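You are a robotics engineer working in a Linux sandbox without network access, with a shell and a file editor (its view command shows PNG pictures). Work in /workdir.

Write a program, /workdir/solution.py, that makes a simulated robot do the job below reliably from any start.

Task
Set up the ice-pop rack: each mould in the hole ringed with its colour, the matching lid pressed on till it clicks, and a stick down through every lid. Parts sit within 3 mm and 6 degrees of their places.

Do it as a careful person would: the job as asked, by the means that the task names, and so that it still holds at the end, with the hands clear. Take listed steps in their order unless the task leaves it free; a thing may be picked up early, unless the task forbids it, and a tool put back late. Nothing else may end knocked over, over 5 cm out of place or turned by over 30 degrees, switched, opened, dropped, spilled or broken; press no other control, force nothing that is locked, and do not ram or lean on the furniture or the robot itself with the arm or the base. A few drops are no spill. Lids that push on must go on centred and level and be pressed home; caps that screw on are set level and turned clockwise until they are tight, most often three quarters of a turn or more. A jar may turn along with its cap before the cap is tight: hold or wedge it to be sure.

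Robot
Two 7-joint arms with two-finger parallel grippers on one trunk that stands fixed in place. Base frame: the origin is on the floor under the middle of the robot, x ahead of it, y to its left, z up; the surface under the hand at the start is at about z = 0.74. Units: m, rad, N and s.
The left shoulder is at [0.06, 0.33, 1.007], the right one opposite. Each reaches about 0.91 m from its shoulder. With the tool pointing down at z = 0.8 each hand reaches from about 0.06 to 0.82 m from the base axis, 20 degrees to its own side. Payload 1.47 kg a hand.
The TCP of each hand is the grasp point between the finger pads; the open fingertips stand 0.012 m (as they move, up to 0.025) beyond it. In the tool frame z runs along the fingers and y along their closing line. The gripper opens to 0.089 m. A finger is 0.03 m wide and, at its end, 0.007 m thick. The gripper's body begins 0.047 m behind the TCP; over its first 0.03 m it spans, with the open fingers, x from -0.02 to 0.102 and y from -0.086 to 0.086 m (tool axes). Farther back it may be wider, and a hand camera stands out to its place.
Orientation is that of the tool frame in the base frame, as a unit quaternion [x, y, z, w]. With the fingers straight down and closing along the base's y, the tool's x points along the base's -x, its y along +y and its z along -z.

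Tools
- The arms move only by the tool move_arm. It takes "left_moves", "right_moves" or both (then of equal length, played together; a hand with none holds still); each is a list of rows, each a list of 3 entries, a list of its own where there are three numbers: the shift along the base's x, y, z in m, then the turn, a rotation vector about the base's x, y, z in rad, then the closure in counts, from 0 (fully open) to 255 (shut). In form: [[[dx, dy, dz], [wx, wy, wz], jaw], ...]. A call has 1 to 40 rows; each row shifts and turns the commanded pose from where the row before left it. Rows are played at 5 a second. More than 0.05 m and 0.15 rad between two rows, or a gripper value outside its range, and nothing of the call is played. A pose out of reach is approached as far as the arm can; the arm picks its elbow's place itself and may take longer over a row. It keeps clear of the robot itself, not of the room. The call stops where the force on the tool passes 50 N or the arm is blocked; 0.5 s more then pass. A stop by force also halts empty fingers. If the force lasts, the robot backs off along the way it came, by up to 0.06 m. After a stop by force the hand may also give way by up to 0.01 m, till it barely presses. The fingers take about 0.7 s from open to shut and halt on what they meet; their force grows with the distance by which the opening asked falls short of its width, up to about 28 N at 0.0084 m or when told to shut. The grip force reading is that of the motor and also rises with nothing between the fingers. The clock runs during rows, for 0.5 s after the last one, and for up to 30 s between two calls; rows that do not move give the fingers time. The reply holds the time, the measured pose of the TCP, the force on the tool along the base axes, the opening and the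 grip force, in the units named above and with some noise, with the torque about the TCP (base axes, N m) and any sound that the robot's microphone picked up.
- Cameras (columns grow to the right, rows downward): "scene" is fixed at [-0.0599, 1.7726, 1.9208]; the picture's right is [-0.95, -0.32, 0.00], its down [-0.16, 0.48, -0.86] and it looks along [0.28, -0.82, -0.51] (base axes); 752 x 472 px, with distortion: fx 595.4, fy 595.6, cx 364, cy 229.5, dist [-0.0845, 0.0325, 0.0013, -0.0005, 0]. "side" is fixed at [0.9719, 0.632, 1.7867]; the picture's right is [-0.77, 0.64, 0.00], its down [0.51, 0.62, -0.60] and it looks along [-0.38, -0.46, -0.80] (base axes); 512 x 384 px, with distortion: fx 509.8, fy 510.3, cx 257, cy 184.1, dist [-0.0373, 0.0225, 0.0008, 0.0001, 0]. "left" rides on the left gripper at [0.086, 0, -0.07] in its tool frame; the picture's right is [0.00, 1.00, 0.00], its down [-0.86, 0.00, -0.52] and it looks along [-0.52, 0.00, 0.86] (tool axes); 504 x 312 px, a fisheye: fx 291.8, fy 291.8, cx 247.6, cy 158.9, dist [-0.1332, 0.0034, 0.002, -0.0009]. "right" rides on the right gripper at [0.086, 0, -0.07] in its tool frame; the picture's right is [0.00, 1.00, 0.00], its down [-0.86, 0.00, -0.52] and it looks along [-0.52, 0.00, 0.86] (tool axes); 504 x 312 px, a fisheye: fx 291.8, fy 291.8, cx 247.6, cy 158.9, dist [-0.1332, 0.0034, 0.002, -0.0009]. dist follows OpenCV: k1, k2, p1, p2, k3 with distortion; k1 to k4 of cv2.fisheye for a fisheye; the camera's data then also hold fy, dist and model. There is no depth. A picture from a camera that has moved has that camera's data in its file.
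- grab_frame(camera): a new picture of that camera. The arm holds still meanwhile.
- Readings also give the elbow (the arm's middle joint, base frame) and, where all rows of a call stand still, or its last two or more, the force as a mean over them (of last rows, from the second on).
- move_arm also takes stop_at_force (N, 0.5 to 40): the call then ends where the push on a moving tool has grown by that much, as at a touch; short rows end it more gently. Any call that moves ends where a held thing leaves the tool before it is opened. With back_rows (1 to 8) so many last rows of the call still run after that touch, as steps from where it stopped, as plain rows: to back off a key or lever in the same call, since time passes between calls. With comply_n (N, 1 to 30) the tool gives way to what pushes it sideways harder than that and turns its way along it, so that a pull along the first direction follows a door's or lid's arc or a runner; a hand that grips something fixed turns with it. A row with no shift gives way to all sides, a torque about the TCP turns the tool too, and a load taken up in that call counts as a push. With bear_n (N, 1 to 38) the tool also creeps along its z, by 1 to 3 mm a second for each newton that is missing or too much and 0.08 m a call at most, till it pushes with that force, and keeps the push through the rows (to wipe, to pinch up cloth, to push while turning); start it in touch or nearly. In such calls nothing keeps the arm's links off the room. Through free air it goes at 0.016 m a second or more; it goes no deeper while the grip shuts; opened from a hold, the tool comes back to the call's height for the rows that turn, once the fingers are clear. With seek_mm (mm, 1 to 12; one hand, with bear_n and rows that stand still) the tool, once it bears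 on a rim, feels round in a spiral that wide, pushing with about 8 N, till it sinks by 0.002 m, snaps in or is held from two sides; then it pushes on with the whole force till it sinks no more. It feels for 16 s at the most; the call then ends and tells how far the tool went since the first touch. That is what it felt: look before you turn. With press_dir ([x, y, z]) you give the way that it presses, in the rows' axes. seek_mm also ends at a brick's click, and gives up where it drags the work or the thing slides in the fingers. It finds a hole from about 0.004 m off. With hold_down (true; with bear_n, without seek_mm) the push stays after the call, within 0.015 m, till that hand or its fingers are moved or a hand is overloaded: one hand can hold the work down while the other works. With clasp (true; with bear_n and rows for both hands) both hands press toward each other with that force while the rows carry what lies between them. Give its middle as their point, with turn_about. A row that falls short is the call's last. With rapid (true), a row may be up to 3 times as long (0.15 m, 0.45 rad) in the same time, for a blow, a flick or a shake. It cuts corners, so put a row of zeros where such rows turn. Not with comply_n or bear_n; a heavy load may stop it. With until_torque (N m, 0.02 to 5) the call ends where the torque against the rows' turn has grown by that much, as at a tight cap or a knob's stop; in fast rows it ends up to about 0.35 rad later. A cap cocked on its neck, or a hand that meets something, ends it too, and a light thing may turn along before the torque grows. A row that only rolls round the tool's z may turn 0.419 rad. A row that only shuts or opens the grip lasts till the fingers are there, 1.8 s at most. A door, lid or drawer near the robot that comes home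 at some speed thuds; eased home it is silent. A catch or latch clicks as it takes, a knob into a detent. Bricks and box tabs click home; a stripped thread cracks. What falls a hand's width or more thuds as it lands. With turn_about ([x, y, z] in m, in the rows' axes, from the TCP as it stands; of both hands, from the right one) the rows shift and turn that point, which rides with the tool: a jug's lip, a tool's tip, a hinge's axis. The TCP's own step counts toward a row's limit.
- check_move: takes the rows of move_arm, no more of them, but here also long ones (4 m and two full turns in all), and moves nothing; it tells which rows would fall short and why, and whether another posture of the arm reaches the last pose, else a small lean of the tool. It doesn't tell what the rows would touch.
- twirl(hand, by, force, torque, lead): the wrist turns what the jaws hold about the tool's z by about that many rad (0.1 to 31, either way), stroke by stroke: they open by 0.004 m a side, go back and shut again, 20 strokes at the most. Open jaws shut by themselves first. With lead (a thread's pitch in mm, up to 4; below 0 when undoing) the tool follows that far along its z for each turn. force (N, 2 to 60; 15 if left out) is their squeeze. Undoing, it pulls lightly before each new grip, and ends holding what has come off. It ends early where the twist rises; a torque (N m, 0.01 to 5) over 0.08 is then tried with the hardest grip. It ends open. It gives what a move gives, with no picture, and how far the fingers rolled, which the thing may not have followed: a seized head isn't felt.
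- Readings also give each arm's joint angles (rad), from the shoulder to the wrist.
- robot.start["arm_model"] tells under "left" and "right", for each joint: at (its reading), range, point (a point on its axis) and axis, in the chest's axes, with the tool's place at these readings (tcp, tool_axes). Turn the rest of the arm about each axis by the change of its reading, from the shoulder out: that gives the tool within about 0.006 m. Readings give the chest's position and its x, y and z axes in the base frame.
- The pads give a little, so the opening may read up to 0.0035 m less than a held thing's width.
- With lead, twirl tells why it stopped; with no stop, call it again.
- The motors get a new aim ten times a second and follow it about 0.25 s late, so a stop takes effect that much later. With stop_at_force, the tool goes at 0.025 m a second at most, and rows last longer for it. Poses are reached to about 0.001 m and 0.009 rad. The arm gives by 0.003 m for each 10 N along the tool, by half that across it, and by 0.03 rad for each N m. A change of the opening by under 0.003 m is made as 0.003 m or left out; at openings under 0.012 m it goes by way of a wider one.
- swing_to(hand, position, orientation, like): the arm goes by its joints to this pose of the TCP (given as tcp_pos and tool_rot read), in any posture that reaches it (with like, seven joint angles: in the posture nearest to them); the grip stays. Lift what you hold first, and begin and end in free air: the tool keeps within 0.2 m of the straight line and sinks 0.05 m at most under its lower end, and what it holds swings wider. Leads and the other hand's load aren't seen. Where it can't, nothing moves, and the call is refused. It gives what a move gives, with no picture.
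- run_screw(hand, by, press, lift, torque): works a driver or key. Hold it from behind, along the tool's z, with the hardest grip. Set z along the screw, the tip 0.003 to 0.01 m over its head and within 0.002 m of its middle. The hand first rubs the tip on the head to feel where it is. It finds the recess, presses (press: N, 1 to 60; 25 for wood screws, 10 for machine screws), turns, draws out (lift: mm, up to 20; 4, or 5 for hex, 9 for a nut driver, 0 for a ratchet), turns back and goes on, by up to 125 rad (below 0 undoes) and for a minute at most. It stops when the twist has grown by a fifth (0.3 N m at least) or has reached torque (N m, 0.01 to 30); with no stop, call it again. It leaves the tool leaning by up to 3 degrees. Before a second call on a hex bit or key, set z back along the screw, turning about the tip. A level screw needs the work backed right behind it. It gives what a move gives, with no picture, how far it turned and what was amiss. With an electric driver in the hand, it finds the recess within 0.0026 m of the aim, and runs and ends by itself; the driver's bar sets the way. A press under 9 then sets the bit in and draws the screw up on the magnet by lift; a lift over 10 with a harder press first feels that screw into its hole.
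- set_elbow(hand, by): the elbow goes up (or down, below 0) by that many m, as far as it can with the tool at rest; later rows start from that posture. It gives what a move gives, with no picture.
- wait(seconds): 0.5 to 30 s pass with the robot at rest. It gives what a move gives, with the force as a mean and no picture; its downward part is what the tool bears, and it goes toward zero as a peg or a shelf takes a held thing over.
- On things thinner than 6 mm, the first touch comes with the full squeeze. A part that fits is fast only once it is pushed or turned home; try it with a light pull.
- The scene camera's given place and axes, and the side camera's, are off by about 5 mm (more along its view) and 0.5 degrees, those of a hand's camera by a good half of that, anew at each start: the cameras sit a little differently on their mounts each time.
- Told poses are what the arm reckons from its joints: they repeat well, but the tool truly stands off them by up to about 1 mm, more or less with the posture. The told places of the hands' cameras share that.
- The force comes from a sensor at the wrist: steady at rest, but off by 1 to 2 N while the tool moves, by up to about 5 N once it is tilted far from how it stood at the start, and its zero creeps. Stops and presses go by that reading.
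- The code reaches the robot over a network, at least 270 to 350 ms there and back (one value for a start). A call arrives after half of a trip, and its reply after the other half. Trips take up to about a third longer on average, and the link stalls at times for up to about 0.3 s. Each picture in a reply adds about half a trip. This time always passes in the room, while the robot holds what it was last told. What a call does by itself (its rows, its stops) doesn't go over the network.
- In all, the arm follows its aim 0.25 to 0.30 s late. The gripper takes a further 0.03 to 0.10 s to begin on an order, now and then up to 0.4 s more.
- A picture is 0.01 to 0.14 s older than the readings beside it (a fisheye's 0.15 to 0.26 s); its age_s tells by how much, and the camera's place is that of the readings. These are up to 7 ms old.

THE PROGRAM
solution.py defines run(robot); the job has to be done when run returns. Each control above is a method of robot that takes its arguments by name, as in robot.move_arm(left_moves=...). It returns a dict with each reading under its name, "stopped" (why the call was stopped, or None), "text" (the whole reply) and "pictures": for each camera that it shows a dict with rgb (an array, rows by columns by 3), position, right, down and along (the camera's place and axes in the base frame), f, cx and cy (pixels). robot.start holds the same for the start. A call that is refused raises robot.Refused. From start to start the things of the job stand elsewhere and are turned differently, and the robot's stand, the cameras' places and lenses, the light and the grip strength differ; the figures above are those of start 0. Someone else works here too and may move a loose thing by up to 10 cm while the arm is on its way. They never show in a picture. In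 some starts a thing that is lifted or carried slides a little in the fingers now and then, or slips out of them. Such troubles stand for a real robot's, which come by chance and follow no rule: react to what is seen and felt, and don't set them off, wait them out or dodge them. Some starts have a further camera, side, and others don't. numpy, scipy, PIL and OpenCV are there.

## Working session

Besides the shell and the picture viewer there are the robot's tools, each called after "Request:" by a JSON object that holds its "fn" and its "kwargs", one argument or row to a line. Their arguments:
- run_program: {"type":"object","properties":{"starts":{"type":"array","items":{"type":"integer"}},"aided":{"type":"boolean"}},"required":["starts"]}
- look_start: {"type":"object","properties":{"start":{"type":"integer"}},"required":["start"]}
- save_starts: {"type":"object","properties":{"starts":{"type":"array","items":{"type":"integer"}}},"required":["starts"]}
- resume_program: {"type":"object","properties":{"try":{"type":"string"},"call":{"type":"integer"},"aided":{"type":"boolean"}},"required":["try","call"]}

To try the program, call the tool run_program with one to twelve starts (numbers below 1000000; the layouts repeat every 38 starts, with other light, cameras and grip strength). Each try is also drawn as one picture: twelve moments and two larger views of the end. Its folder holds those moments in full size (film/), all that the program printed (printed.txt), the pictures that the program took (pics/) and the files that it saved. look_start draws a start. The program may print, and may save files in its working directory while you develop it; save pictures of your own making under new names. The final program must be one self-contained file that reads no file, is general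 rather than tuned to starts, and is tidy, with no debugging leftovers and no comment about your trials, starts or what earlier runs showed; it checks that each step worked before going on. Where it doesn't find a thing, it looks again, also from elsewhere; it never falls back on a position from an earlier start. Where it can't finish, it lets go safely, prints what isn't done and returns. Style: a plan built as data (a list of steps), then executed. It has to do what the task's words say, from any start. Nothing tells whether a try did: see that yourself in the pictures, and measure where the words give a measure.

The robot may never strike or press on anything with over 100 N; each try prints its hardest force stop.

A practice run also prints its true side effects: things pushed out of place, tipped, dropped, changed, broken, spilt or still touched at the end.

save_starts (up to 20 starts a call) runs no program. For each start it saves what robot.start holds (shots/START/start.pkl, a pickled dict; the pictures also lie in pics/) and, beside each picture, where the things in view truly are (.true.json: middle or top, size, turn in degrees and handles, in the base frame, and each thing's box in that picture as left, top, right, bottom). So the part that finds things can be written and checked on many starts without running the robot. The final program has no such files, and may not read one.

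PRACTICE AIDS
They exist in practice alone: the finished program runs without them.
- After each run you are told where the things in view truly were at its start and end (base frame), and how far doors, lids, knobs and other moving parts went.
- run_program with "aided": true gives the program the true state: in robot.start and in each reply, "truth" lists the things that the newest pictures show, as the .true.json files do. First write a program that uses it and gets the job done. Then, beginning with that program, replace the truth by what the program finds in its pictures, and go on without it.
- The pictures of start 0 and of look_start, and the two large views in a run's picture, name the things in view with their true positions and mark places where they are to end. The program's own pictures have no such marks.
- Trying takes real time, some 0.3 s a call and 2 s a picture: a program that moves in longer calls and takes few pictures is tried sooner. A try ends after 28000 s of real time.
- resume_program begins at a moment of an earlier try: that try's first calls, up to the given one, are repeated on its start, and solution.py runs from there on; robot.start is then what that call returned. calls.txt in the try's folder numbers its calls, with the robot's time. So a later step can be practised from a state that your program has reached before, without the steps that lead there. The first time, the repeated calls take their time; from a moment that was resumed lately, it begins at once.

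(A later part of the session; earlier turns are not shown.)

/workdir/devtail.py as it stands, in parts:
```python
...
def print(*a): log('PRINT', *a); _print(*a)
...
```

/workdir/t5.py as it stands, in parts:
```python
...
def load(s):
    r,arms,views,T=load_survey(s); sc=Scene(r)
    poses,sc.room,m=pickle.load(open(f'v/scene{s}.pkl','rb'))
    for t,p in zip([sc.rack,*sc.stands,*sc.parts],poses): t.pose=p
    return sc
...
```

```bash
cd /workdir && cut -c1-190 runs/009_start1/log.txt | sed -n '/PICK green lid/,/Traceback/p' | grep -v 'look \|refine.*mould\|refine.*stand' | cut -c1-170
```

```text
PICK green lid [ 499.3 -380.4  749.6] yaw 82.0 lean 0.1 by right tilt 0 w 0.053 cost 1.1
  #111 t284.5 move l n23  p[ 380.9  520.4 1050.5] F[-0.3, -0.3, 0.0] w62.4 q7 9 el1.30   
  #112 t289.0 move r n17  p[ 499.7 -379.5  838.4] F[0.0, 0.3, 0.3] w66.8 q7 -47 el1.29   
    refine green lid 0.71 (e 0.79) [ 499.8 -380.4  749.7] yaw 82.8 lean 0.1 moved [ 0.5 -0.1  0.2] | err [ 0.8 -0.4  0.7] yaw -0.2 truetilt 0
  #114 t291.2 move r n3  p[ 500.2 -381.   810.3] F[-0.2, 0.0, 0.4] w66.8 q7 -51 el1.28   
  #115 t294.1 move r n7 {'stop_at_force': 5.0} p[ 499.2 -380.4  764.2] F[-0.4, 0.3, 0.4] w66.8 q7 -56 el1.27   
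  #116 t295.8 move r n3  p[ 499.2 -380.3  764.4] F[-0.4, -0.2, 0.4] w53.6 q7 -56 el1.27   
  #117 t297.6 move r n4  p[ 499.5 -380.   796.9] F[-0.3, 0.2, 0.0] w53.6 q7 -52 el1.28   
PUT green lid
  #118 t302.7 move r n21  p[433.4  48.6 859.6] F[-0.2, 0.0, 0.0] w53.6 q7 0 el1.27   
    refine green lid 0.77 (e 0.82) [434.7  49.1 846. ] yaw 87.7 lean 1.5 moved [1.3 0.4 1.2] | err [1.7 0.1 1. ] yaw -0.3 truetilt 1
    rack e 0.82 moved [ 1.5 -0.8  0.1] | err [ 1.1 -0.9  0.3] yaw -0.1 truetilt 0
  #120 t304.8 move r n3  p[434.1  47.5 858.2] F[-0.3, 0.0, 0.0] w53.6 q7 1 el1.26   
  #121 t307.9 move r n11 {'stop_at_force': 3.0} p[434.5  48.2 840.8] F[-0.4, -0.2, 0.8] w53.6 q7 1 el1.26 STOP stopped in row 11 (right hand): the force on the tool chang
  #122 t310.4 move r n8 {'bear_n': 18} p[435.3  48.9 839.2] F[-5.7, -5.0, 17.5] w53.6 q7 1 el1.26  HEARD snap 
  #123 t312.5 move r n3  p[435.3  48.7 839.2] F[-0.2, 0.0, 0.3] w66.8 q7 1 el1.26   
  #124 t314.4 move r n5  p[434.5  48.2 904. ] F[-0.2, 0.0, 0.2] w66.8 q7 1 el1.27   
    rack e 0.88 moved [-0.2  0.1  0.1] | err [ 0.8 -0.7  0.4] yaw -0.3 truetilt 0
    refine green lid 0.77 (e 0.82) [437.1  49.8 827.4] yaw 88.5 lean 2.1 moved [0.5 0.2 2. ] | err [2.1 0.8 2.4] yaw -0.5 truetilt 0
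PICK yellow lid [ 477.8 -242.4  749.6] yaw 161.8 lean 0.1 by right tilt 0 w 0.053 cost 1.1
  #126 t320.9 move r n24  p[ 477.6 -243.4  839.2] F[-0.5, 0.1, 0.4] w66.8 q7 73 el1.30   
    refine yellow lid 0.76 (e 0.84) [ 477.6 -242.8  749.8] yaw 162.0 lean 0.1 moved [-0.2 -0.4  0.2] | err [-0.4 -0.8  0.8] yaw -0.0 truetilt 0
  #128 t323.0 move r n3  p[ 477.7 -242.9  810.1] F[-0.4, 0.2, 0.1] w66.8 q7 72 el1.29   
  #129 t325.9 move r n7 {'stop_at_force': 5.0} p[ 477.2 -242.4  763.9] F[-0.3, 0.4, 0.4] w66.8 q7 67 el1.28   
  #130 t327.6 move r n3  p[ 477.2 -242.5  764.1] F[-0.6, 0.5, 0.1] w53.6 q7 67 el1.28   
  #131 t329.3 move r n4  p[ 477.2 -242.5  796.1] F[-0.3, 0.2, 0.2] w53.6 q7 70 el1.29   
PUT yellow lid
  #132 t335.5 move r n26  p[432.1 -31.7 859.8] F[-0.4, 0.2, 0.2] w53.6 q7 -6 el1.29   
    refine yellow lid 0.76 (e 0.82) [433.2 -31.5 846. ] yaw -92.2 lean 0.7 moved [1.1 0.2 1.1] | err [ 1.2 -0.5  1. ] yaw -0.2 truetilt 0
    rack e 0.84 moved [-0.1 -0.2  0. ] | err [ 0.7 -1.   0.4] yaw -0.2 truetilt 0
  #134 t337.6 move r n3  p[431.2 -32.  858.5] F[-0.5, 0.2, 0.4] w53.6 q7 -6 el1.29   
  #135 t339.0 move r n3  p[431.4 -32.9 858.6] F[-0.4, 0.2, -0.1] w53.6 q7 -7 el1.29   
  #136 t340.5 move r n3  p[430.  -32.  858.6] F[-0.3, 0.3, 0.1] w53.6 q7 -6 el1.29   
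  #137 t343.8 move r n12 {'stop_at_force': 3.0} p[431.1 -32.6 840.9] F[-0.4, 0.1, 1.1] w53.6 q7 -8 el1.28 STOP stopped in row 12 (right hand): the force on the tool chang
  #138 t346.3 move r n8 {'bear_n': 18} p[432.8 -31.3 840.1] F[-5.0, -3.2, 18.1] w53.6 q7 -8 el1.28   
  #139 t348.4 move r n3  p[432.9 -31.2 840.1] F[-0.5, 0.5, 0.2] w66.8 q7 -8 el1.28   
  #140 t350.2 move r n4  p[429.1 -33.6 848.5] F[-0.2, 0.4, -0.1] w66.8 q7 -8 el1.29   
  #141 t352.1 move r n3  p[431.4 -34.2 851.9] F[0.2, -2.1, 6.1] w42.9 q7 -7 el1.29   
  #142 t353.5 move r n5 {'stop_at_force': 3.0} p[432.1 -34.4 854.9] F[-0.3, -0.9, 4.3] w40.8 q7 -7 el1.29 STOP stopped in row 3 (right hand): the force on the tool change
  #143 t356.5 move r n8 {'bear_n': 28} p[433.  -34.1 851.2] F[-5.9, -7.6, 29.6] w38.5 q7 -8 el1.29  HEARD snap 
  #144 t357.6 move r n5  p[428.7 -35.3 871. ] F[-0.4, 0.0, 0.1] w40.8 q7 -7 el1.29 STOP stopped in row 2 (right hand): the held thing left the tool; the commanded pose is
!! SETBACK stopped in row 2 (right hand): the held thing left the tool; the commanded pose is now the measured one
PRINT ['lid', 'yellow'] stopped in row 2 (right hand): the held thing left the tool; the commanded pose is now the measured one
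  #146 t359.7 move r n3  p[428.6 -35.  901. ] F[-0.4, 0.5, 0.2] w40.8 q7 -6 el1.29   
  #148 t365.0 move r n19  p[ 380.3 -520.2 1049.4] F[-0.2, 0.3, 0.3] w40.8 q7 9 el1.29   
  #149 t369.5 move l n17  p[ 540.2  169.4 1050.3] F[-0.2, 0.1, 0.1] w88.9 q7 136 el1.29   
  #151 t374.6 move l n18  p[ 580.2  150.2 1050.6] F[-0.1, 0.1, 0.2] w88.9 q7 64 el1.27   
  #153 t380.1 move l n20  p[ 560.6  150.5 1050.4] F[0.0, -0.3, -0.1] w88.9 q7 -22 el1.27   
  #155 t385.6 move l n20  p[ 579.8  169.7 1051. ] F[-0.5, -0.1, 0.1] w88.9 q7 -105 el1.24   
  #156 t387.4 set_ l n0 {'by': 0.04989765474129881} p[ 579.8  169.4 1050.6] F[-0.5, -0.5, 0.2] w88.9 q7 -118 el1.27   
  #158 t392.7 move l n19  p[ 379.8  520.5 1050.9] F[-0.3, -0.2, -0.1] w88.9 q7 -96 el1.30   
  #159 t398.0 move r n20  p[ 540.2 -170.2 1050. ] F[-0.4, 0.1, 0.4] w88.9 q7 133 el1.29   
  #161 t403.1 move r n18  p[ 579.8 -149.7 1049.7] F[-0.5, 0.3, 0.4] w88.9 q7 55 el1.28   
  #163 t408.6 move r n20  p[ 560.2 -149.7 1049.8] F[-0.2, 0.3, 0.2] w88.9 q7 -34 el1.29   
  #165 t414.1 move r n20  p[ 579.9 -170.3 1049.6] F[-0.1, 0.4, 0.5] w88.9 q7 -125 el1.28   
    refine red lid 0.87 (e 0.91) [473.4 269.  749.2] yaw 138.7 lean 0.1 moved [-0.2  0.4 -0.1] | err [-0.6 -0.   0.2] yaw 0.7 truetilt 0
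    refine orange lid 0.83 (e 0.85) [ 644.8 -151.2  749.3] yaw 10.3 lean 0.1 moved [-0.1  0.2  0.1] 
    refine white lid 0.79 (e 0.83) [660.1 -64.1 749.3] yaw 114.1 lean 0.0 moved [0.1 0.2 0. ] 
    refine purple lid 0.76 (e 0.86) [557.3 395.6 748.9] yaw 72.4 lean 0.1 moved [-0.1  0.7 -0.2] 
PICK yellow lid [433.8 -31.  826.3] yaw -92.2 lean 0.6 by right tilt 0 w 0.053 cost 2.0
  #167 t420.9 move r n21  p[434.2 -31.1 916.1] F[-0.1, 0.2, 0.4] w66.8 q7 -3 el1.29   
    refine yellow lid 0.76 (e 0.81) [432.9 -29.7 826.8] yaw -89.7 lean 0.7 moved [-1.   1.2  0.5] | err [1.9 0.3 1.8] yaw 0.3 truetilt 0
  #169 t423.0 move r n3  p[432.8 -30.2 886.5] F[-0.4, 0.4, 0.8] w66.8 q7 -4 el1.29   
  #170 t425.9 move r n7 {'stop_at_force': 5.0} p[432.6 -29.3 841.5] F[-0.4, 0.3, 0.8] w66.8 q7 -2 el1.28   
  #171 t427.6 move r n3  p[432.6 -29.2 841.9] F[-0.4, 0.5, 0.6] w54.1 q7 -2 el1.28   
  #172 t429.3 move r n4  p[432.8 -29.2 874.2] F[-0.3, 0.3, 0.3] w54.1 q7 -4 el1.29   
PUT yellow lid
  #173 t432.0 move r n9  p[431.3 -32.2 859.4] F[-0.1, 0.7, 0.4] w54.1 q7 -0 el1.29   
    refine yellow lid 0.80 (e 0.86) [430.9 -33.5 843.2] yaw -92.5 lean 0.4 moved [-0.4 -1.2 -1.4] | err [ 0.9 -0.5  1.2] yaw -0.5 truetilt 1
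    rack e 0.84 moved [-0.  -0.1  0.2] | err [ 0.7 -1.1  0.6] yaw -0.3 truetilt 0
  #175 t434.1 move r n3  p[432.7 -30.6 861. ] F[-0.3, 0.3, 0.3] w54.1 q7 -1 el1.29   
  #176 t435.7 move r n3  p[433.  -31.4 862. ] F[-0.5, 0.2, 0.1] w54.1 q7 -0 el1.29   
  #177 t437.2 move r n3  p[431.8 -30.9 860.8] F[-0.2, 0.2, 0.5] w54.1 q7 -1 el1.29   
  #178 t440.2 move r n11 {'stop_at_force': 3.0} p[431.9 -30.7 842.1] F[-0.1, 0.6, 0.1] w54.1 q7 0 el1.28   
  #179 t442.8 move r n8 {'bear_n': 18} p[433.8 -29.2 840.2] F[-4.1, -2.2, 16.3] w54.1 q7 0 el1.28   
  #180 t445.0 move r n3  p[433.8 -29.3 840.3] F[-0.6, 0.1, 0.8] w66.8 q7 0 el1.28   
  #181 t446.9 move r n5  p[429.8 -31.8 851.2] F[-0.3, 0.4, 0.6] w66.8 q7 -0 el1.28   
  #182 t448.6 move r n3  p[429.8 -31.8 851.2] F[-0.2, 0.2, 1.3] w40.8 q7 -0 el1.28   
  #183 t450.0 move r n3 {'stop_at_force': 3.0} p[430.2 -31.8 851.2] F[-0.3, 0.3, 0.9] w40.8 q7 -0 el1.28 STOP stopped in row 2 (right hand): the force on the tool changed
  #184 t453.0 move r n8 {'bear_n': 28} p[431.8 -30.7 850.6] F[-8.4, -6.0, 27.1] w39.3 q7 -1 el1.28   
  #185 t456.0 move r n8 {'bear_n': 38} p[432.1 -30.1 850. ] F[-12.5, -8.5, 41.6] w40.3 q7 0 el1.28   
!! SETBACK the lid did not click
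PRINT ['lid', 'yellow'] the lid did not click
  #187 t457.6 move r n3  p[430.1 -31.4 858.8] F[-0.5, 0.6, 0.9] w38.7 q7 -0 el1.29 STOP stopped in row 2 (right hand): the held thing left the tool; the commanded pose is
!! SETBACK stopped in row 2 (right hand): the held thing left the tool; the commanded pose is now the measured one
Traceback (most recent call last):
```

```bash
cd /workdir && cut -c1-170 runs/009_start2/log.txt | sed -n '/PICK purple mould/,/PUT/p' | grep -v 'look \|move [lr] n[12][0-9]'; cut -c1-170 runs/009_start2/log.txt | sed -n '/PICK green lid/,/Traceback/p' | grep 'refine\|rack\|bear\|3.0}'; grep -h 'refine.*mould\|rack e' runs/009_start[12]/log.txt | cut -c1-150 | sed -n '1,30p'
```

```text
PICK purple mould [576.5 243.7 776.9] yaw -0.0 lean 0.1 by left tilt 0 w 0.0466 cost 0.8
    refine purple mould 0.75 (e 0.87) [576.4 243.2 776.8] yaw -0.0 lean 0.0 moved [-0.1 -0.5 -0.1] | err [-1.6  0.2 -0.2] yaw 38.0 truetilt 0
  #100 t262.6 move l n3  p[576.  242.3 864. ] F[-0.4, -0.3, 0.1] w62.7 q7 -54 el1.27   
  #101 t265.4 move l n7 {'stop_at_force': 5.0} p[577.2 243.6 819.1] F[-0.6, -0.3, 0.0] w62.7 q7 -55 el1.26   
  #102 t267.3 move l n3  p[577.1 243.4 819. ] F[-0.4, -0.2, -0.1] w0.0 q7 -55 el1.26   
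!! SETBACK the fingers did not close on the purple mould
PRINT ['mould', 'purple'] the fingers did not close on the purple mould
  #104 t269.2 move l n3  p[577.2 243.1 849.5] F[-0.4, -0.5, 0.2] w0.0 q7 -54 el1.27   
    refine wood stand 0.81 (e 0.90) [670.7 238.3 762.1] yaw 90.3 lean 0.1 moved [-0.  -0.4 -0.2] 
    refine wood stand 0.78 (e 0.85) [ 672.3 -297.2  762. ] yaw 90.3 lean 0.2 moved [-0.1  0.2 -0.2] 
    refine green lid 0.87 (e 0.88) [ 706.1 -162.1  749.1] yaw 81.3 lean 0.1 moved [-0.2  0.1 -0.1] | err [0.1 0.9 0.1] yaw -0.7 truetilt 0
    refine yellow lid 0.72 (e 0.77) [ 404.6 -482.9  750. ] yaw 72.6 lean 0.1 moved [ 0.1 -0.3  0.1] | err [0.6 0.1 1. ] yaw 0.6 truetilt 0
    refine red lid 0.81 (e 0.88) [352.4 180.7 749.8] yaw 29.6 lean 0.1 moved [ 0.1 -0.1  0.2] | err [-0.6 -0.3  0.8] yaw -0.4 truetilt 0
    refine orange lid 0.80 (e 0.82) [677.7 -65.2 749.5] yaw 122.0 lean 0.0 moved [-0.2 -0.1  0.3] 
    refine white lid 0.82 (e 0.85) [559.4 129.8 749.5] yaw 90.7 lean 0.1 moved [-0.1 -0.2  0.1] 
    refine purple lid 0.80 (e 0.91) [366.6 374.6 749.4] yaw 10.4 lean 0.0 moved [-0.1 -0.2 -0.1] 
    refine purple mould 0.00 (e 0.40) [574.6 245.9 776.8] yaw -0.0 lean 0.1 moved [-1.9  2.7 -0. ] | err [ 34.6 -59.1  -0.2] yaw 43.0 truetilt 0
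    search purple mould 0.62 [538.4 305.2 776.8] yaw -0.0 lean 0.0 | err [-1.6  0.2 -0.2] yaw 43.0 truetilt 0
PICK purple mould [538.4 305.2 776.8] yaw -0.0 lean 0.0 by left tilt 0 w 0.0466 cost 0.7
    refine purple mould 0.73 (e 0.82) [538.2 304.3 776.1] yaw 0.0 lean 0.1 moved [-0.2 -0.9 -0.7] | err [-1.8 -0.7 -0.9] yaw 43.0 truetilt 0
  #126 t330.1 move l n3  p[538.  304.2 863.1] F[-0.2, -0.3, 0.1] w62.7 q7 -10 el1.28   
  #127 t333.0 move l n7 {'stop_at_force': 5.0} p[538.6 304.1 818. ] F[-0.3, -0.2, 0.2] w62.7 q7 -14 el1.27   
  #128 t334.6 move l n3  p[538.7 304.  818.2] F[-0.2, -0.7, 0.1] w46.4 q7 -14 el1.27   
  #129 t336.3 move l n4  p[538.5 304.5 850.1] F[-0.2, -0.2, -0.1] w46.4 q7 -12 el1.27   
PUT purple mould
    refine green lid 0.71 (e 0.78) [ 706.2 -162.7  749.5] yaw 81.2 lean 0.1 moved [ 0.  -0.6  0.4] | err [0.2 0.3 0.5] yaw -0.8 truetilt 0
    refine green lid 0.77 (e 0.83) [ 457.7 -159.4  845.2] yaw 74.8 lean 1.0 moved [0.9 0.1 0.7] | err [0.7 0.6 1.2] yaw 0.8 truetilt 0
    rack e 0.75 moved [ 0.5 -0.  -0.5] | err [-0.2  0.2 -0.1] yaw 0.5 truetilt 0
  #149 t380.8 move r n11 {'stop_at_force': 3.0} p[ 457.2 -158.3  841. ] F[-0.3, 0.1, 0.4] w53.7 q7 -3 el1.30 STOP stopped in row 11 (right hand): the force on the tool ch
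  #150 t383.3 move r n8 {'bear_n': 18} p[ 458.7 -158.2  837.6] F[-5.6, -2.9, 17.8] w53.7 q7 -4 el1.29  HEARD snap 
    rack e 0.75 moved [ 0.  -0.   0.2] | err [-0.2  0.2  0.1] yaw 0.4 truetilt 0
    refine green lid 0.72 (e 0.77) [ 459.7 -157.4  827.4] yaw 73.4 lean 1.3 moved [0.1 1.1 4. ] | err [1.7 1.6 2.4] yaw -0.6 truetilt 0
    refine yellow lid 0.68 (e 0.75) [ 404.2 -482.9  750.1] yaw 72.3 lean 0.2 moved [-0.4  0.   0.1] | err [0.2 0.1 1.1] yaw 0.3 truetilt 0
    refine yellow lid 0.76 (e 0.81) [480.4 -82.4 844. ] yaw 73.9 lean 1.4 moved [ 1.   0.1 -0.4] | err [ 0.4 -0.4  1. ] yaw -0.1 truetilt 1
    rack e 0.81 moved [-0.  -0.6 -0.1] | err [-0.2 -0.4  0. ] yaw 0.5 truetilt 0
  #165 t413.3 move r n11 {'stop_at_force': 3.0} p[478.1 -82.1 842.3] F[-0.2, 0.1, 1.1] w53.9 q7 5 el1.28 STOP stopped in row 11 (right hand): the force on the tool change
  #166 t415.8 move r n8 {'bear_n': 18} p[480.  -81.  839.2] F[-4.3, -3.0, 17.5] w53.7 q7 5 el1.28  HEARD snap 
    rack e 0.82 moved [-0.1  0.2  0.1] | err [-0.3 -0.2  0.1] yaw 0.4 truetilt 0
    refine yellow lid 0.74 (e 0.79) [480.8 -81.  827.1] yaw 75.0 lean 1.1 moved [-0.1  0.   3.1] | err [1.8 1.  2.1] yaw 0.0 truetilt 0
    refine red lid 0.79 (e 0.84) [353.3 181.1 749.4] yaw 29.8 lean 0.1 moved [ 0.9  0.4 -0.3] | err [0.3 0.1 0.4] yaw -0.2 truetilt 0
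    refine red lid 0.76 (e 0.82) [500.3  -5.3 844.6] yaw 74.3 lean 1.5 moved [0.7 0.1 0.5] | err [0.3 0.7 0.6] yaw -0.7 truetilt 1
    rack e 0.85 moved [-0.  -0.1 -0.1] | err [-0.3 -0.3  0. ] yaw 0.4 truetilt 0
  #181 t444.6 move r n11 {'stop_at_force': 3.0} p[500.8  -5.5 845.7] F[0.0, 0.0, -0.1] w53.7 q7 12 el1.25 STOP stopped in row 8 (right hand): the force on the tool change
    refine green mould 0.75 (e 0.82) [ 390.9 -426.   776.7] yaw 0.0 lean 0.1 moved [-0.6  0.6  0.3] | err [-0.1 -0.  -0.3] yaw 10.0 truetilt 0
    refine green mould 0.69 (e 0.73) [434.2  47.4 844.7] yaw 57.5 lean 0.4 moved [ 0.2 -0.7 -0. ] | err [ 0.2 -0.6 -0.3] yaw 10.5 truetilt 1
    rack e 0.94 moved [ 0.8 -0.2  0.4] | err [ 0.7 -0.8  0.4] yaw -0.3 truetilt 0
    rack e 0.96 moved [-0.3  0.1  0.2] | err [ 0.4 -0.7  0.6] yaw -0.2 truetilt 0
    refine green mould 0.67 (e 0.73) [435.   48.1 786.1] yaw 57.6 lean 1.4 moved [ 0.2  0.2 -2.1] | err [ 0.  -0.9 -0.9] yaw 10.6 truetilt 0
    refine yellow mould 0.70 (e 0.80) [463.3 164.6 776.9] yaw 0.0 lean 0.0 moved [ 0.7  0.1 -0.6] | err [ 0.3  0.6 -0.1] yaw 28.0 truetilt 0
    refine yellow mould 0.70 (e 0.76) [430.8 -33.3 845.7] yaw -2.2 lean 0.3 moved [-0.3 -1.1  0. ] | err [-0.2 -0.3 -0.3] yaw 27.8 truetilt 0
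    rack e 0.94 moved [ 0.  -0.2 -0.4] | err [ 0.4 -0.8  0.2] yaw -0.2 truetilt 0
    rack e 0.95 moved [0.3 0.2 0.1] | err [ 0.7 -0.6  0.3] yaw -0.2 truetilt 0
    refine yellow mould 0.78 (e 0.84) [431.4 -32.3 785.7] yaw -2.3 lean 0.9 moved [-0.1  0.2 -2.6] | err [ 0.4 -0.3 -1.3] yaw 27.7 truetilt 0
    refine red mould 0.74 (e 0.83) [ 786.  -406.4  777. ] yaw 0.0 lean 0.1 moved [-1.  1. -0.] | err [-0.  -0.4  0. ] yaw 31.0 truetilt 0
    refine red mould 0.69 (e 0.74) [ 429.  -112.3  845.6] yaw 42.6 lean 0.3 moved [ 0.1 -0.6 -0.1] | err [-0.  -1.3 -0.4] yaw 30.6 truetilt 0
    rack e 0.88 moved [ 0.  -0.3 -0.2] | err [ 0.7 -0.9  0.1] yaw -0.3 truetilt 0
    rack e 0.87 moved [-0.5  0.3  0.5] | err [ 0.2 -0.6  0.6] yaw -0.2 truetilt 0
    refine red mould 0.77 (e 0.84) [ 428.8 -110.4  787.1] yaw 42.5 lean 1.8 moved [ 1.   1.  -0.6] | err [0.8 0.6 0.1] yaw 30.5 truetilt 0
    refine orange mould 0.70 (e 0.82) [749.7 277.5 776.8] yaw -0.1 lean 0.1 moved [-0.6  0.2  0.2] | err [-0.3  0.5 -0.2] yaw 3.9 truetilt 0
    refine orange mould 0.62 (e 0.82) [514.6  45.4 845.3] yaw -32.0 lean 0.8 moved [-0.6  0.3 -0.4] | err [-0.4  0.4 -0.7] yaw 4.0 truetilt 0
    rack e 0.92 moved [-0.5 -0.1 -0.5] | err [-0.2 -0.7  0.1] yaw -0.3 truetilt 0
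    rack e 0.89 moved [-0.   0.1 -0.1] | err [-0.3 -0.6  0.1] yaw -0.3 truetilt 0
    refine orange mould 0.61 (e 0.68) [514.4  44.9 784.2] yaw -32.0 lean 1.8 moved [ 0.8 -0.5 -2.9] | err [-0.6 -0.1 -2.8] yaw 4.0 truetilt 0
    refine white mould 0.60 (e 0.83) [ 579.6 -275.2  777.2] yaw 0.0 lean 0.0 moved [ 0.   0.  -0.5] | err [-0.4 -0.2  0.2] yaw -19.0 truetilt 0
    refine white mould 0.65 (e 0.81) [510.9 -34.5 844.5] yaw 27.8 lean 0.4 moved [ 0.3 -0.4 -0.5] | err [-0.1 -0.5 -0.5] yaw -19.2 truetilt 0
    rack e 0.86 moved [ 0.6 -0.4  0.2] | err [ 0.3 -1.   0.2] yaw -0.2 truetilt 0
    rack e 0.91 moved [-0.  -0.1  0.3] | err [ 0.3 -1.1  0.5] yaw -0.3 truetilt 0
    refine white mould 0.69 (e 0.78) [511.2 -35.4 785.5] yaw 27.8 lean 0.9 moved [-0.2  0.  -2.7] | err [ 0.2 -1.4 -1.5] yaw -18.2 truetilt 0
    refine purple mould 0.62 (e 0.73) [708.2  86.9 777.2] yaw -0.1 lean 0.1 moved [-0.7  0.6  0. ] | err [-0.8 -0.1  0.2] yaw -73.1 truetilt 0
    refine purple mould 0.66 (e 0.73) [ 507.7 -114.5  844. ] yaw -32.3 lean 0.3 moved [-0.6  0.6 -1.6] | err [-1.3  0.5 -1. ] yaw -73.3 truetilt 1
    rack e 0.89 moved [-0.4  0.8 -0.5] | err [-0.1 -0.2  0.1] yaw -0.4 truetilt 0
    rack e 0.83 moved [-0.2  0.1  0.1] | err [-0.4 -0.1  0.2] yaw -0.3 truetilt 0
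    refine purple mould 0.62 (e 0.70) [ 508.1 -114.7  783.8] yaw -32.2 lean 2.6 moved [ 0.9 -0.3 -4.4] | err [ 0.1  0.3 -3.2] yaw -74.2 truetilt 0
```

View /workdir/runs/009_start4/film.png

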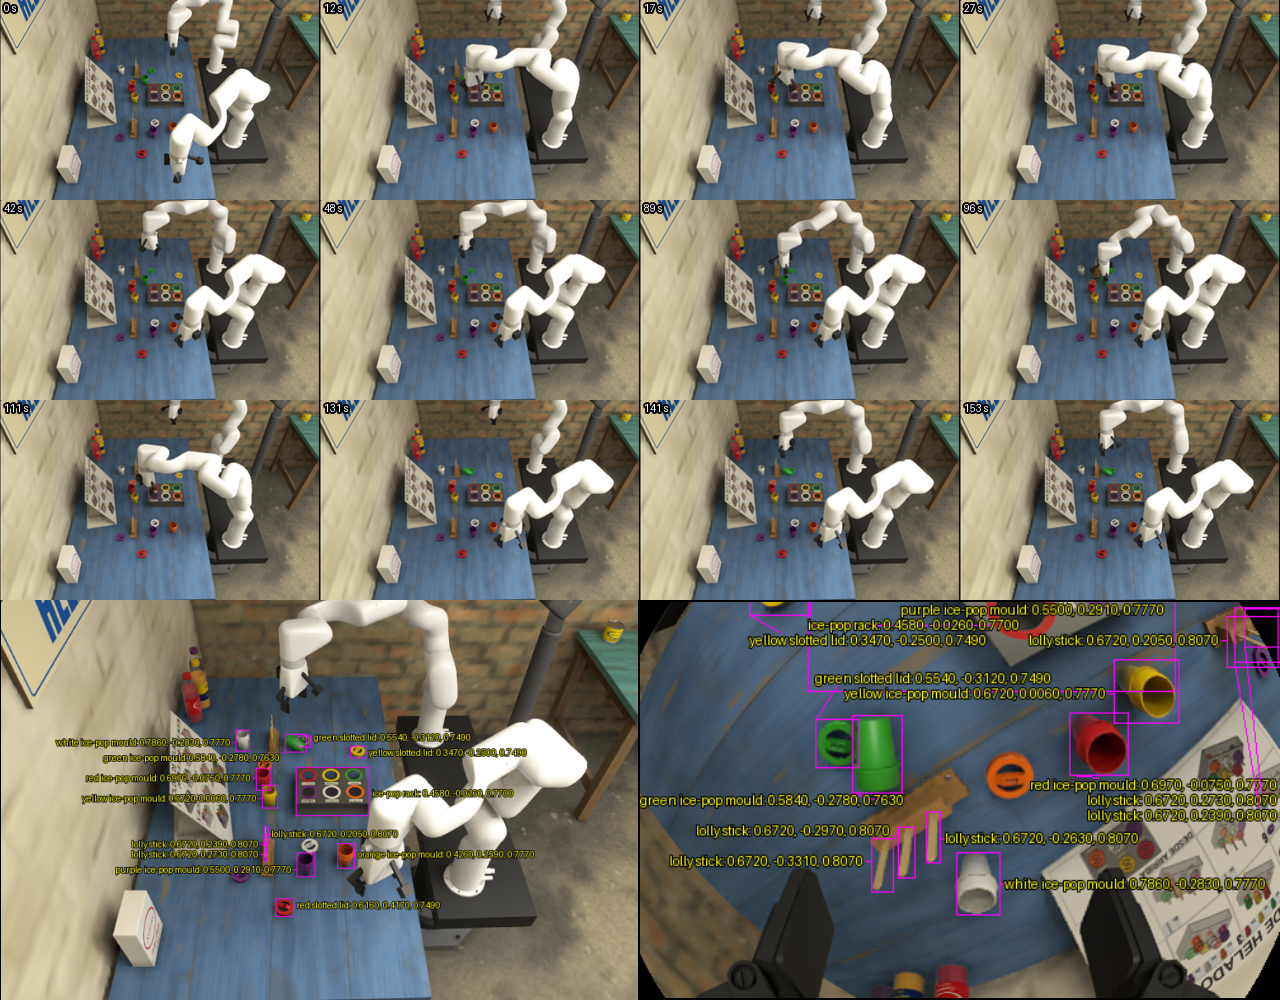

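```bash
cd /workdir && cat > solution.py <<'E'
import numpy as np
np.set_printoptions(suppress=True,precision=1)
def run(robot):
    def mv(tag,rows,**k):
        r=robot.move_arm(right_moves=rows,**k)
        print(tag,'t',r['t'],np.array(r['right_tcp_pos'])*1000,r['right_force'],r['right_ft_torque'],'w',r['right_gripper_width'],r['stopped'],r.get('heard'),[l[:300] for l in r['text'].split('\n') if not l.startswith(('left','right','chest','t:','truth','stopped','heard'))])
        return r
    Z=[0,0,0]
    mv('up',[[[0,0,0.004],Z,255]]+[[Z,Z,255]]*2)
    mv('aside',[[[0.0015,-0.001,0],Z,255]]+[[Z,Z,255]]*2)
    mv('feel',[[[0,0,-0.002],Z,255]]*6,stop_at_force=3)
    mv('seek',[[Z,Z,255]]*4,bear_n=12,seek_mm=4,press_dir=[0,0,-1])
    mv('still',[[Z,Z,255]]*3)
    mv('bear',[[Z,Z,255]]*8,bear_n=20,press_dir=[0,0,-1])
    mv('still',[[Z,Z,255]]*3)
    mv('open',[[Z,Z,64]]*3)
    mv('up2',[[[0,0,0.002],Z,64]]+[[Z,Z,64]]*2)
    mv('up5',[[[0,0,0.005],Z,64]]+[[Z,Z,64]]*2)
    mv('up10',[[[0,0,0.01],Z,64]]+[[Z,Z,64]]*2)
    mv('up10',[[[0,0,0.01],Z,64]]+[[Z,Z,64]]*2)
    r=robot.check_move(right_moves=[[[0,0,0.1],Z,64],[Z,[0,-1.5,0],64]]); print(r.keys(), r['text'])
    r=robot.check_move(right_moves=[[[0,0,0.1],Z,64],[[0.3,0,0],[0,1.5,0],64]]); print(r['text'])
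E
```

```text
(no output)
```

Request:
{"fn": "resume_program", "kwargs": {
  "try": "runs/009_start3",
  "call": 123
}}

```text
start 3: the program ran to its end; ended at 330 s after 14 calls; force stops 0; side effects: none; picture: runs/010_start3/film.png
truly, at the start (base frame, m): ice-pop rack middle [0.534, -0.022, 0.77], turned 2.0 degrees; red ice-pop mould middle [0.537, -0.169, 0.777], turned 86.0 degrees; lolly stick middle [0.672, 0.273, 0.807], turned -90.0 degrees; yellow ice-pop mould middle [0.643, 0.139, 0.777], turned 112.0 degrees; lolly stick middle [0.672, 0.239, 0.807], turned -90.0 degrees; green ice-pop mould middle [0.302, -0.144, 0.777], turned -133.0 degrees; lolly stick middle [0.672, 0.205, 0.807], turned -90.0 degrees; purple ice-pop mould middle [0.538, 0.393, 0.777], turned -131.0 degrees; lolly stick middle [0.672, -0.263, 0.807], turned -90.0 degrees; white ice-pop mould middle [0.679, -0.207, 0.777], turned -42.0 degrees; lolly stick middle [0.672, -0.297, 0.807], turned -90.0 degrees; orange ice-pop mould middle [0.576, 0.305, 0.777], turned -21.0 degrees; lolly stick middle [0.672, -0.331, 0.807], turned -90.0 degrees; red slotted lid middle [0.393, 0.251, 0.749], turned -127.0 degrees; yellow slotted lid middle [0.404, -0.276, 0.749], turned 35.0 degrees; green slotted lid middle [0.621, -0.454, 0.749], turned -31.0 degrees
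truly, at the end (base frame, m): ice-pop rack middle [0.534, -0.022, 0.77], turned 2.0 degrees; red ice-pop mould middle [0.452, 0.02, 0.787], turned 119.0 degrees; lolly stick middle [0.672, 0.273, 0.807], turned -90.0 degrees; yellow ice-pop mould middle [0.533, 0.023, 0.787], turned 68.0 degrees; lolly stick middle [0.672, 0.239, 0.807], turned -90.0 degrees; green ice-pop mould middle [0.613, 0.027, 0.787], turned -99.0 degrees; lolly stick middle [0.672, 0.205, 0.807], turned -90.0 degrees; purple ice-pop mould middle [0.456, -0.06, 0.787], turned 172.0 degrees; lolly stick middle [0.672, -0.263, 0.807], turned -90.0 degrees; white ice-pop mould middle [0.536, -0.057, 0.787], turned -23.0 degrees; lolly stick middle [0.672, -0.297, 0.807], turned -90.0 degrees; orange ice-pop mould middle [0.616, -0.053, 0.787], turned -80.0 degrees; lolly stick middle [0.672, -0.331, 0.807], turned -90.0 degrees; red slotted lid middle [0.393, 0.251, 0.749], turned -127.0 degrees; yellow slotted lid middle [0.404, -0.276, 0.749], turned 35.0 degrees; green slotted lid middle [0.613, 0.027, 0.825], turned 4.0 degrees
up t 308.6 [612.3  27.9 850.7] [-0.3, -0.1, -0.1] [0.0, -0.06, 0.01] w 0.0536 None None []
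aside t 310.0 [613.6  27.4 850.5] [-0.2, 0.0, 0.0] [0.0, -0.04, 0.01] w 0.0536 None None []
feel t 311.8 [613.4  27.6 846.7] [-0.2, -0.3, 0.2] [0.05, -0.04, 0.0] w 0.0536 stopped in row 5 (right hand): the force on the tool changed by as much as was asked; the commanded pose now lies on the row's line, as far along as the tool got None []
seek t 315.7 [612.9  28.1 840.6] [-0.7, -0.5, 1.5] [0.0, -0.06, 0.0] w 0.0536 stopped in row 4 (right hand): it sank and bears again, or is held from two sides; the commanded pose is now the measured one None ['the right tool went since the first touch: [-0.0011, 0.0003, -0.0061]']
still t 317.1 [612.9  28.1 840.6] [-0.6, -0.1, 0.9] [-0.03, -0.07, 0.0] w 0.0536 None None []
bear t 319.5 [613.8  27.1 832.5] [-7.3, -5.6, 14.3] [-0.08, 0.08, 0.01] w 0.0536 None snap []
still t 321.0 [613.8  27.1 832.5] [-7.5, -5.5, 14.1] [-0.08, 0.04, 0.01] w 0.0536 None None []
open t 323.0 [613.8  27.  832.7] [-0.1, -0.2, 0.2] [0.03, -0.04, 0.0] w 0.0663 None None []
up2 t 324.5 [613.1  28.2 825.1] [0.1, 0.0, 0.2] [0.0, -0.01, 0.0] w 0.0663 None None []
up5 t 325.9 [613.   27.8 830.5] [-0.1, 0.0, 0.0] [-0.01, -0.03, 0.0] w 0.0663 None None []
up10 t 327.3 [612.7  27.5 840.8] [0.1, -0.2, 0.1] [0.0, -0.01, 0.0] w 0.0663 None None []
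up10 t 328.8 [613.3  27.5 850.7] [0.0, 0.0, -0.1] [-0.01, -0.02, 0.01] w 0.0663 None None []
dict_keys(['stopped', 'text', 'every row is in reach', 'pictures']) every row is in reach
right hand would fall short: row 2 (row 2: the arm is stretched; short by 0.284 m and 1.414 rad; no clear posture reaches the last pose from here)
```

```bash
cd /workdir && python - <<'E'
import pickle,numpy as np
np.set_printoptions(suppress=True,precision=4,linewidth=160)
s=pickle.load(open('shots/3/start.pkl','rb'))
print([k for k in s])
for h in 'left','right':
    m=s['arm_model'][h]
    for k,v in m.items(): print(h,k,np.array(v).round(4).tolist())
E
grep -il "check_move" runs/00*/solution.py; ls old; grep -h "fall short\|short by" -r runs/*/printed.txt runs/*/log.txt | cut -c1-250 | sort | uniq | head -20
```

```text
['stopped', 'text', 't', 'left_tcp_pos', 'left_tool_rot', 'left_force', 'left_ft_torque', 'left_gripper_width', 'left_grip_force', 'left_joint angles', 'left_elbow', 'right_tcp_pos', 'right_tool_rot', 'right_force', 'right_ft_torque', 'right_gripper_width', 'right_grip_force', 'right_joint angles', 'right_elbow', 'chest position', 'chest axes', 'pictures', 'arm_model']
left at [0.8502, -0.1677, -0.3466, 2.0366, -0.0585, 1.2638, -2.6162]
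left range [[-3.0543, 3.0543], [-2.0246, 2.0595], [-3.0543, 3.0543], [-0.0524, 3.159], [-3.0543, 3.0543], [-1.6581, 3.1067], [-3.0543, 3.0543]]
left point [[0.06, 0.33, 0.0], [0.06, 0.33, 0.0], [0.0277, 0.3668, 0.2889], [0.0732, 0.342, 0.2971], [0.3781, 0.1703, 0.2672], [0.3781, 0.1703, 0.2672], [0.4438, 0.1321, 0.1702]]
left axis [[0.0, 0.0, -1.0], [0.7514, 0.6598, 0.0], [0.1102, -0.1255, -0.986], [0.4857, 0.8723, -0.0567], [-0.8243, 0.4786, 0.3026], [0.5018, 0.865, -0.0011], [0.0009, 0.0007, 1.0]]
runs/003_start0/solution.py
runs/008_start3/solution.py
runs/009_start1/solution.py
runs/009_start2/solution.py
runs/009_start3/solution.py
runs/009_start4/solution.py
a.txt
cal_1.0_cam.pkl
cal_2.2_cam.pkl
cal_2.2_tool.pkl
cal_df.pkl
cal_fixed.pkl
cal_pose.pkl
m1.py
m2.py
m3.py
m4.py
m5.py
m6.py
m7.py
m8.py
right hand would fall short: row 2 (row 2: the arm is stretched; short by 0.284 m and 1.414 rad; no clear posture reaches the last pose from here)
{'stopped': None, 'text': 'left hand would fall short: row 1 (row 1: the arm is stretched; short by 0.29 m and 0.0 rad; no clear posture reaches the last pose from here)', 'left hand would fall short': 'row 1 (row 1: the arm is stretched; short by 0.Traceback (most recent call last):
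  File "<stdin>", line 7, in <module>
numpy._core._exceptions._UFuncOutputCastingError: Cannot cast ufunc 'multiply' output from dtype('float64') to dtype('bool') with casting rule 'same_kind'
```

```bash
cd /workdir && python - <<'E'
import pickle,numpy as np
s=pickle.load(open('shots/3/start.pkl','rb'))
for h in 'left','right':
    m=s['arm_model'][h]
    for k,v in m.items():
        if h=='right' or k not in('at','range','point','axis'): print(h,k,v)
E
```

```text
left slides [False, False, False, False, False, False, False]
left tcp [0.4436, 0.132, 0.0204]
left tool_axes [[-1.0, 0.0003, 0.0009], [0.0003, 1.0, -0.0007], [-0.0009, -0.0007, -1.0]]
right at [-0.76812, -0.26023, -0.05428, 2.16229, -0.01518, 1.23953, 2.326]
right range [[-3.05433, 3.05433], [-2.02458, 2.05949], [-3.05433, 3.05433], [-0.05236, 3.15905], [-3.05433, 3.05433], [-1.65806, 3.10669], [-3.05433, 3.05433]]
right point [[0.06, -0.33, 0.0], [0.06, -0.33, 0.0], [0.0058, -0.2776, 0.2831], [0.0402, -0.3149, 0.2966], [0.2786, -0.5699, 0.2584], [0.2786, -0.5699, 0.2584], [0.3306, -0.6252, 0.1614]]
right axis [[0.0, 0.0, 1.0], [0.6948, 0.7192, 0.0], [-0.1851, 0.1788, 0.9663], [0.7315, 0.6817, 0.014], [0.6479, -0.6886, -0.3256], [0.7282, 0.6854, -0.0003], [-0.0005, 0.0, -1.0]]
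right slides [False, False, False, False, False, False, False]
right tcp [0.3306, -0.6252, 0.0116]
right tool_axes [[-1.0, 0.0001, 0.0005], [0.0001, 1.0, 0.0], [-0.0005, 0.0, -1.0]]
```

```bash
cd /workdir && cp -r src old/src_v1 && cat t4.py | head -40; sed -n 1,25p truth.py; python - <<'E'
import pickle
st,rec=pickle.load(open('/workdir/runs/009_start4/rec.pkl','rb'))
g=[r for n,k,r in rec if n=='grab_frame'][-1]
print([t for t in g['truth'] if 'green' in t['name']]); print(g['pictures']['right'].keys())
E
ls runs/009_start4/pics | tail -4
```

```text
from lib import *
for s in map(int,sys.argv[1:]):
    sc,views,T=load_scene(s); t0=time.time(); sc.find_all(views)
    st=np.array([t['centre'] for t in T if 'stick' in t['name']])
    print(s,round(time.time()-t0),np.array([t.score for t in sc.things() if hasattr(t,'score')]),np.array([norm(st-k.middle).min()*1000 for k in sc.sticks]).round(1),np.array([np.degrees(yaw_of(k.pose)) for k in sc.stands]).round(1))
    pickle.dump(([t.pose for t in sc.things()],sc.room,[a.mount for a in sc.arms]),open(f'v/scene{s}.pkl','wb'))
    P=np.dstack(np.meshgrid(*map(np.arange,*WORK_AREA,(.003,.003)),indexing='ij')); P=np.dstack([P,np.full(P.shape[:2],TABLE)])
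    im=np.full(P.shape,200,np.uint8); im[sc.room_at(P)<0]=0
    for t in sc.things(): im[t.distance(P)<0]=dict(mould=(255,0,0),lid=(0,160,0),rack=(90,90,90),stand=(140,100,60),stick=(255,255,0))[t.kind]
    cv2.imwrite(f'v/map{s}.png',im[::-1,::-1,::-1])
import json,glob
def things(s):
    T={}
    for f in sorted(glob.glob(f'shots/{s}/pics/*.true.json')):
        for t in json.load(open(f))['things']:
            T[(t['name'],tuple(t['centre']))]=t
    return list(T.values())
if __name__=='__main__':
  import pickle
  for s in range(38):
    d=pickle.load(open(f'shots/{s}/start.pkl','rb'))
    print('==',s,d['left_tcp_pos'],d['right_tcp_pos'],d['chest position'],list(d['pictures']))
    print('; '.join(f"{t['name'].replace('ice-pop ','').replace('slotted ','').replace('lolly ','')} {t['centre']} {t['yaw']:.0f}"+(f" T{t['tilt']}" if t['tilt']>1 else '') for t in sorted(things(s),key=lambda t:t['name'].split()[-1])))
[{'name': 'green ice-pop mould', 'centre': [0.584, -0.278, 0.763], 'size': [0.05, 0.05, 0.074], 'yaw': 41.0, 'tilt': 81, 'foot_top_z': [0.723, 0.803]}, {'name': 'green slotted lid', 'centre': [0.554, -0.312, 0.749], 'size': [0.053, 0.053, 0.019], 'yaw': 43.0, 'tilt': 0, 'foot_top_z': [0.74, 0.759]}]
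dict_keys(['position', 'right', 'down', 'along', 'f', 'cx', 'cy', 'fy', 'dist', 'model', 'age_s'])
061_right.json
061_right.png
064_right.json
064_right.png
```

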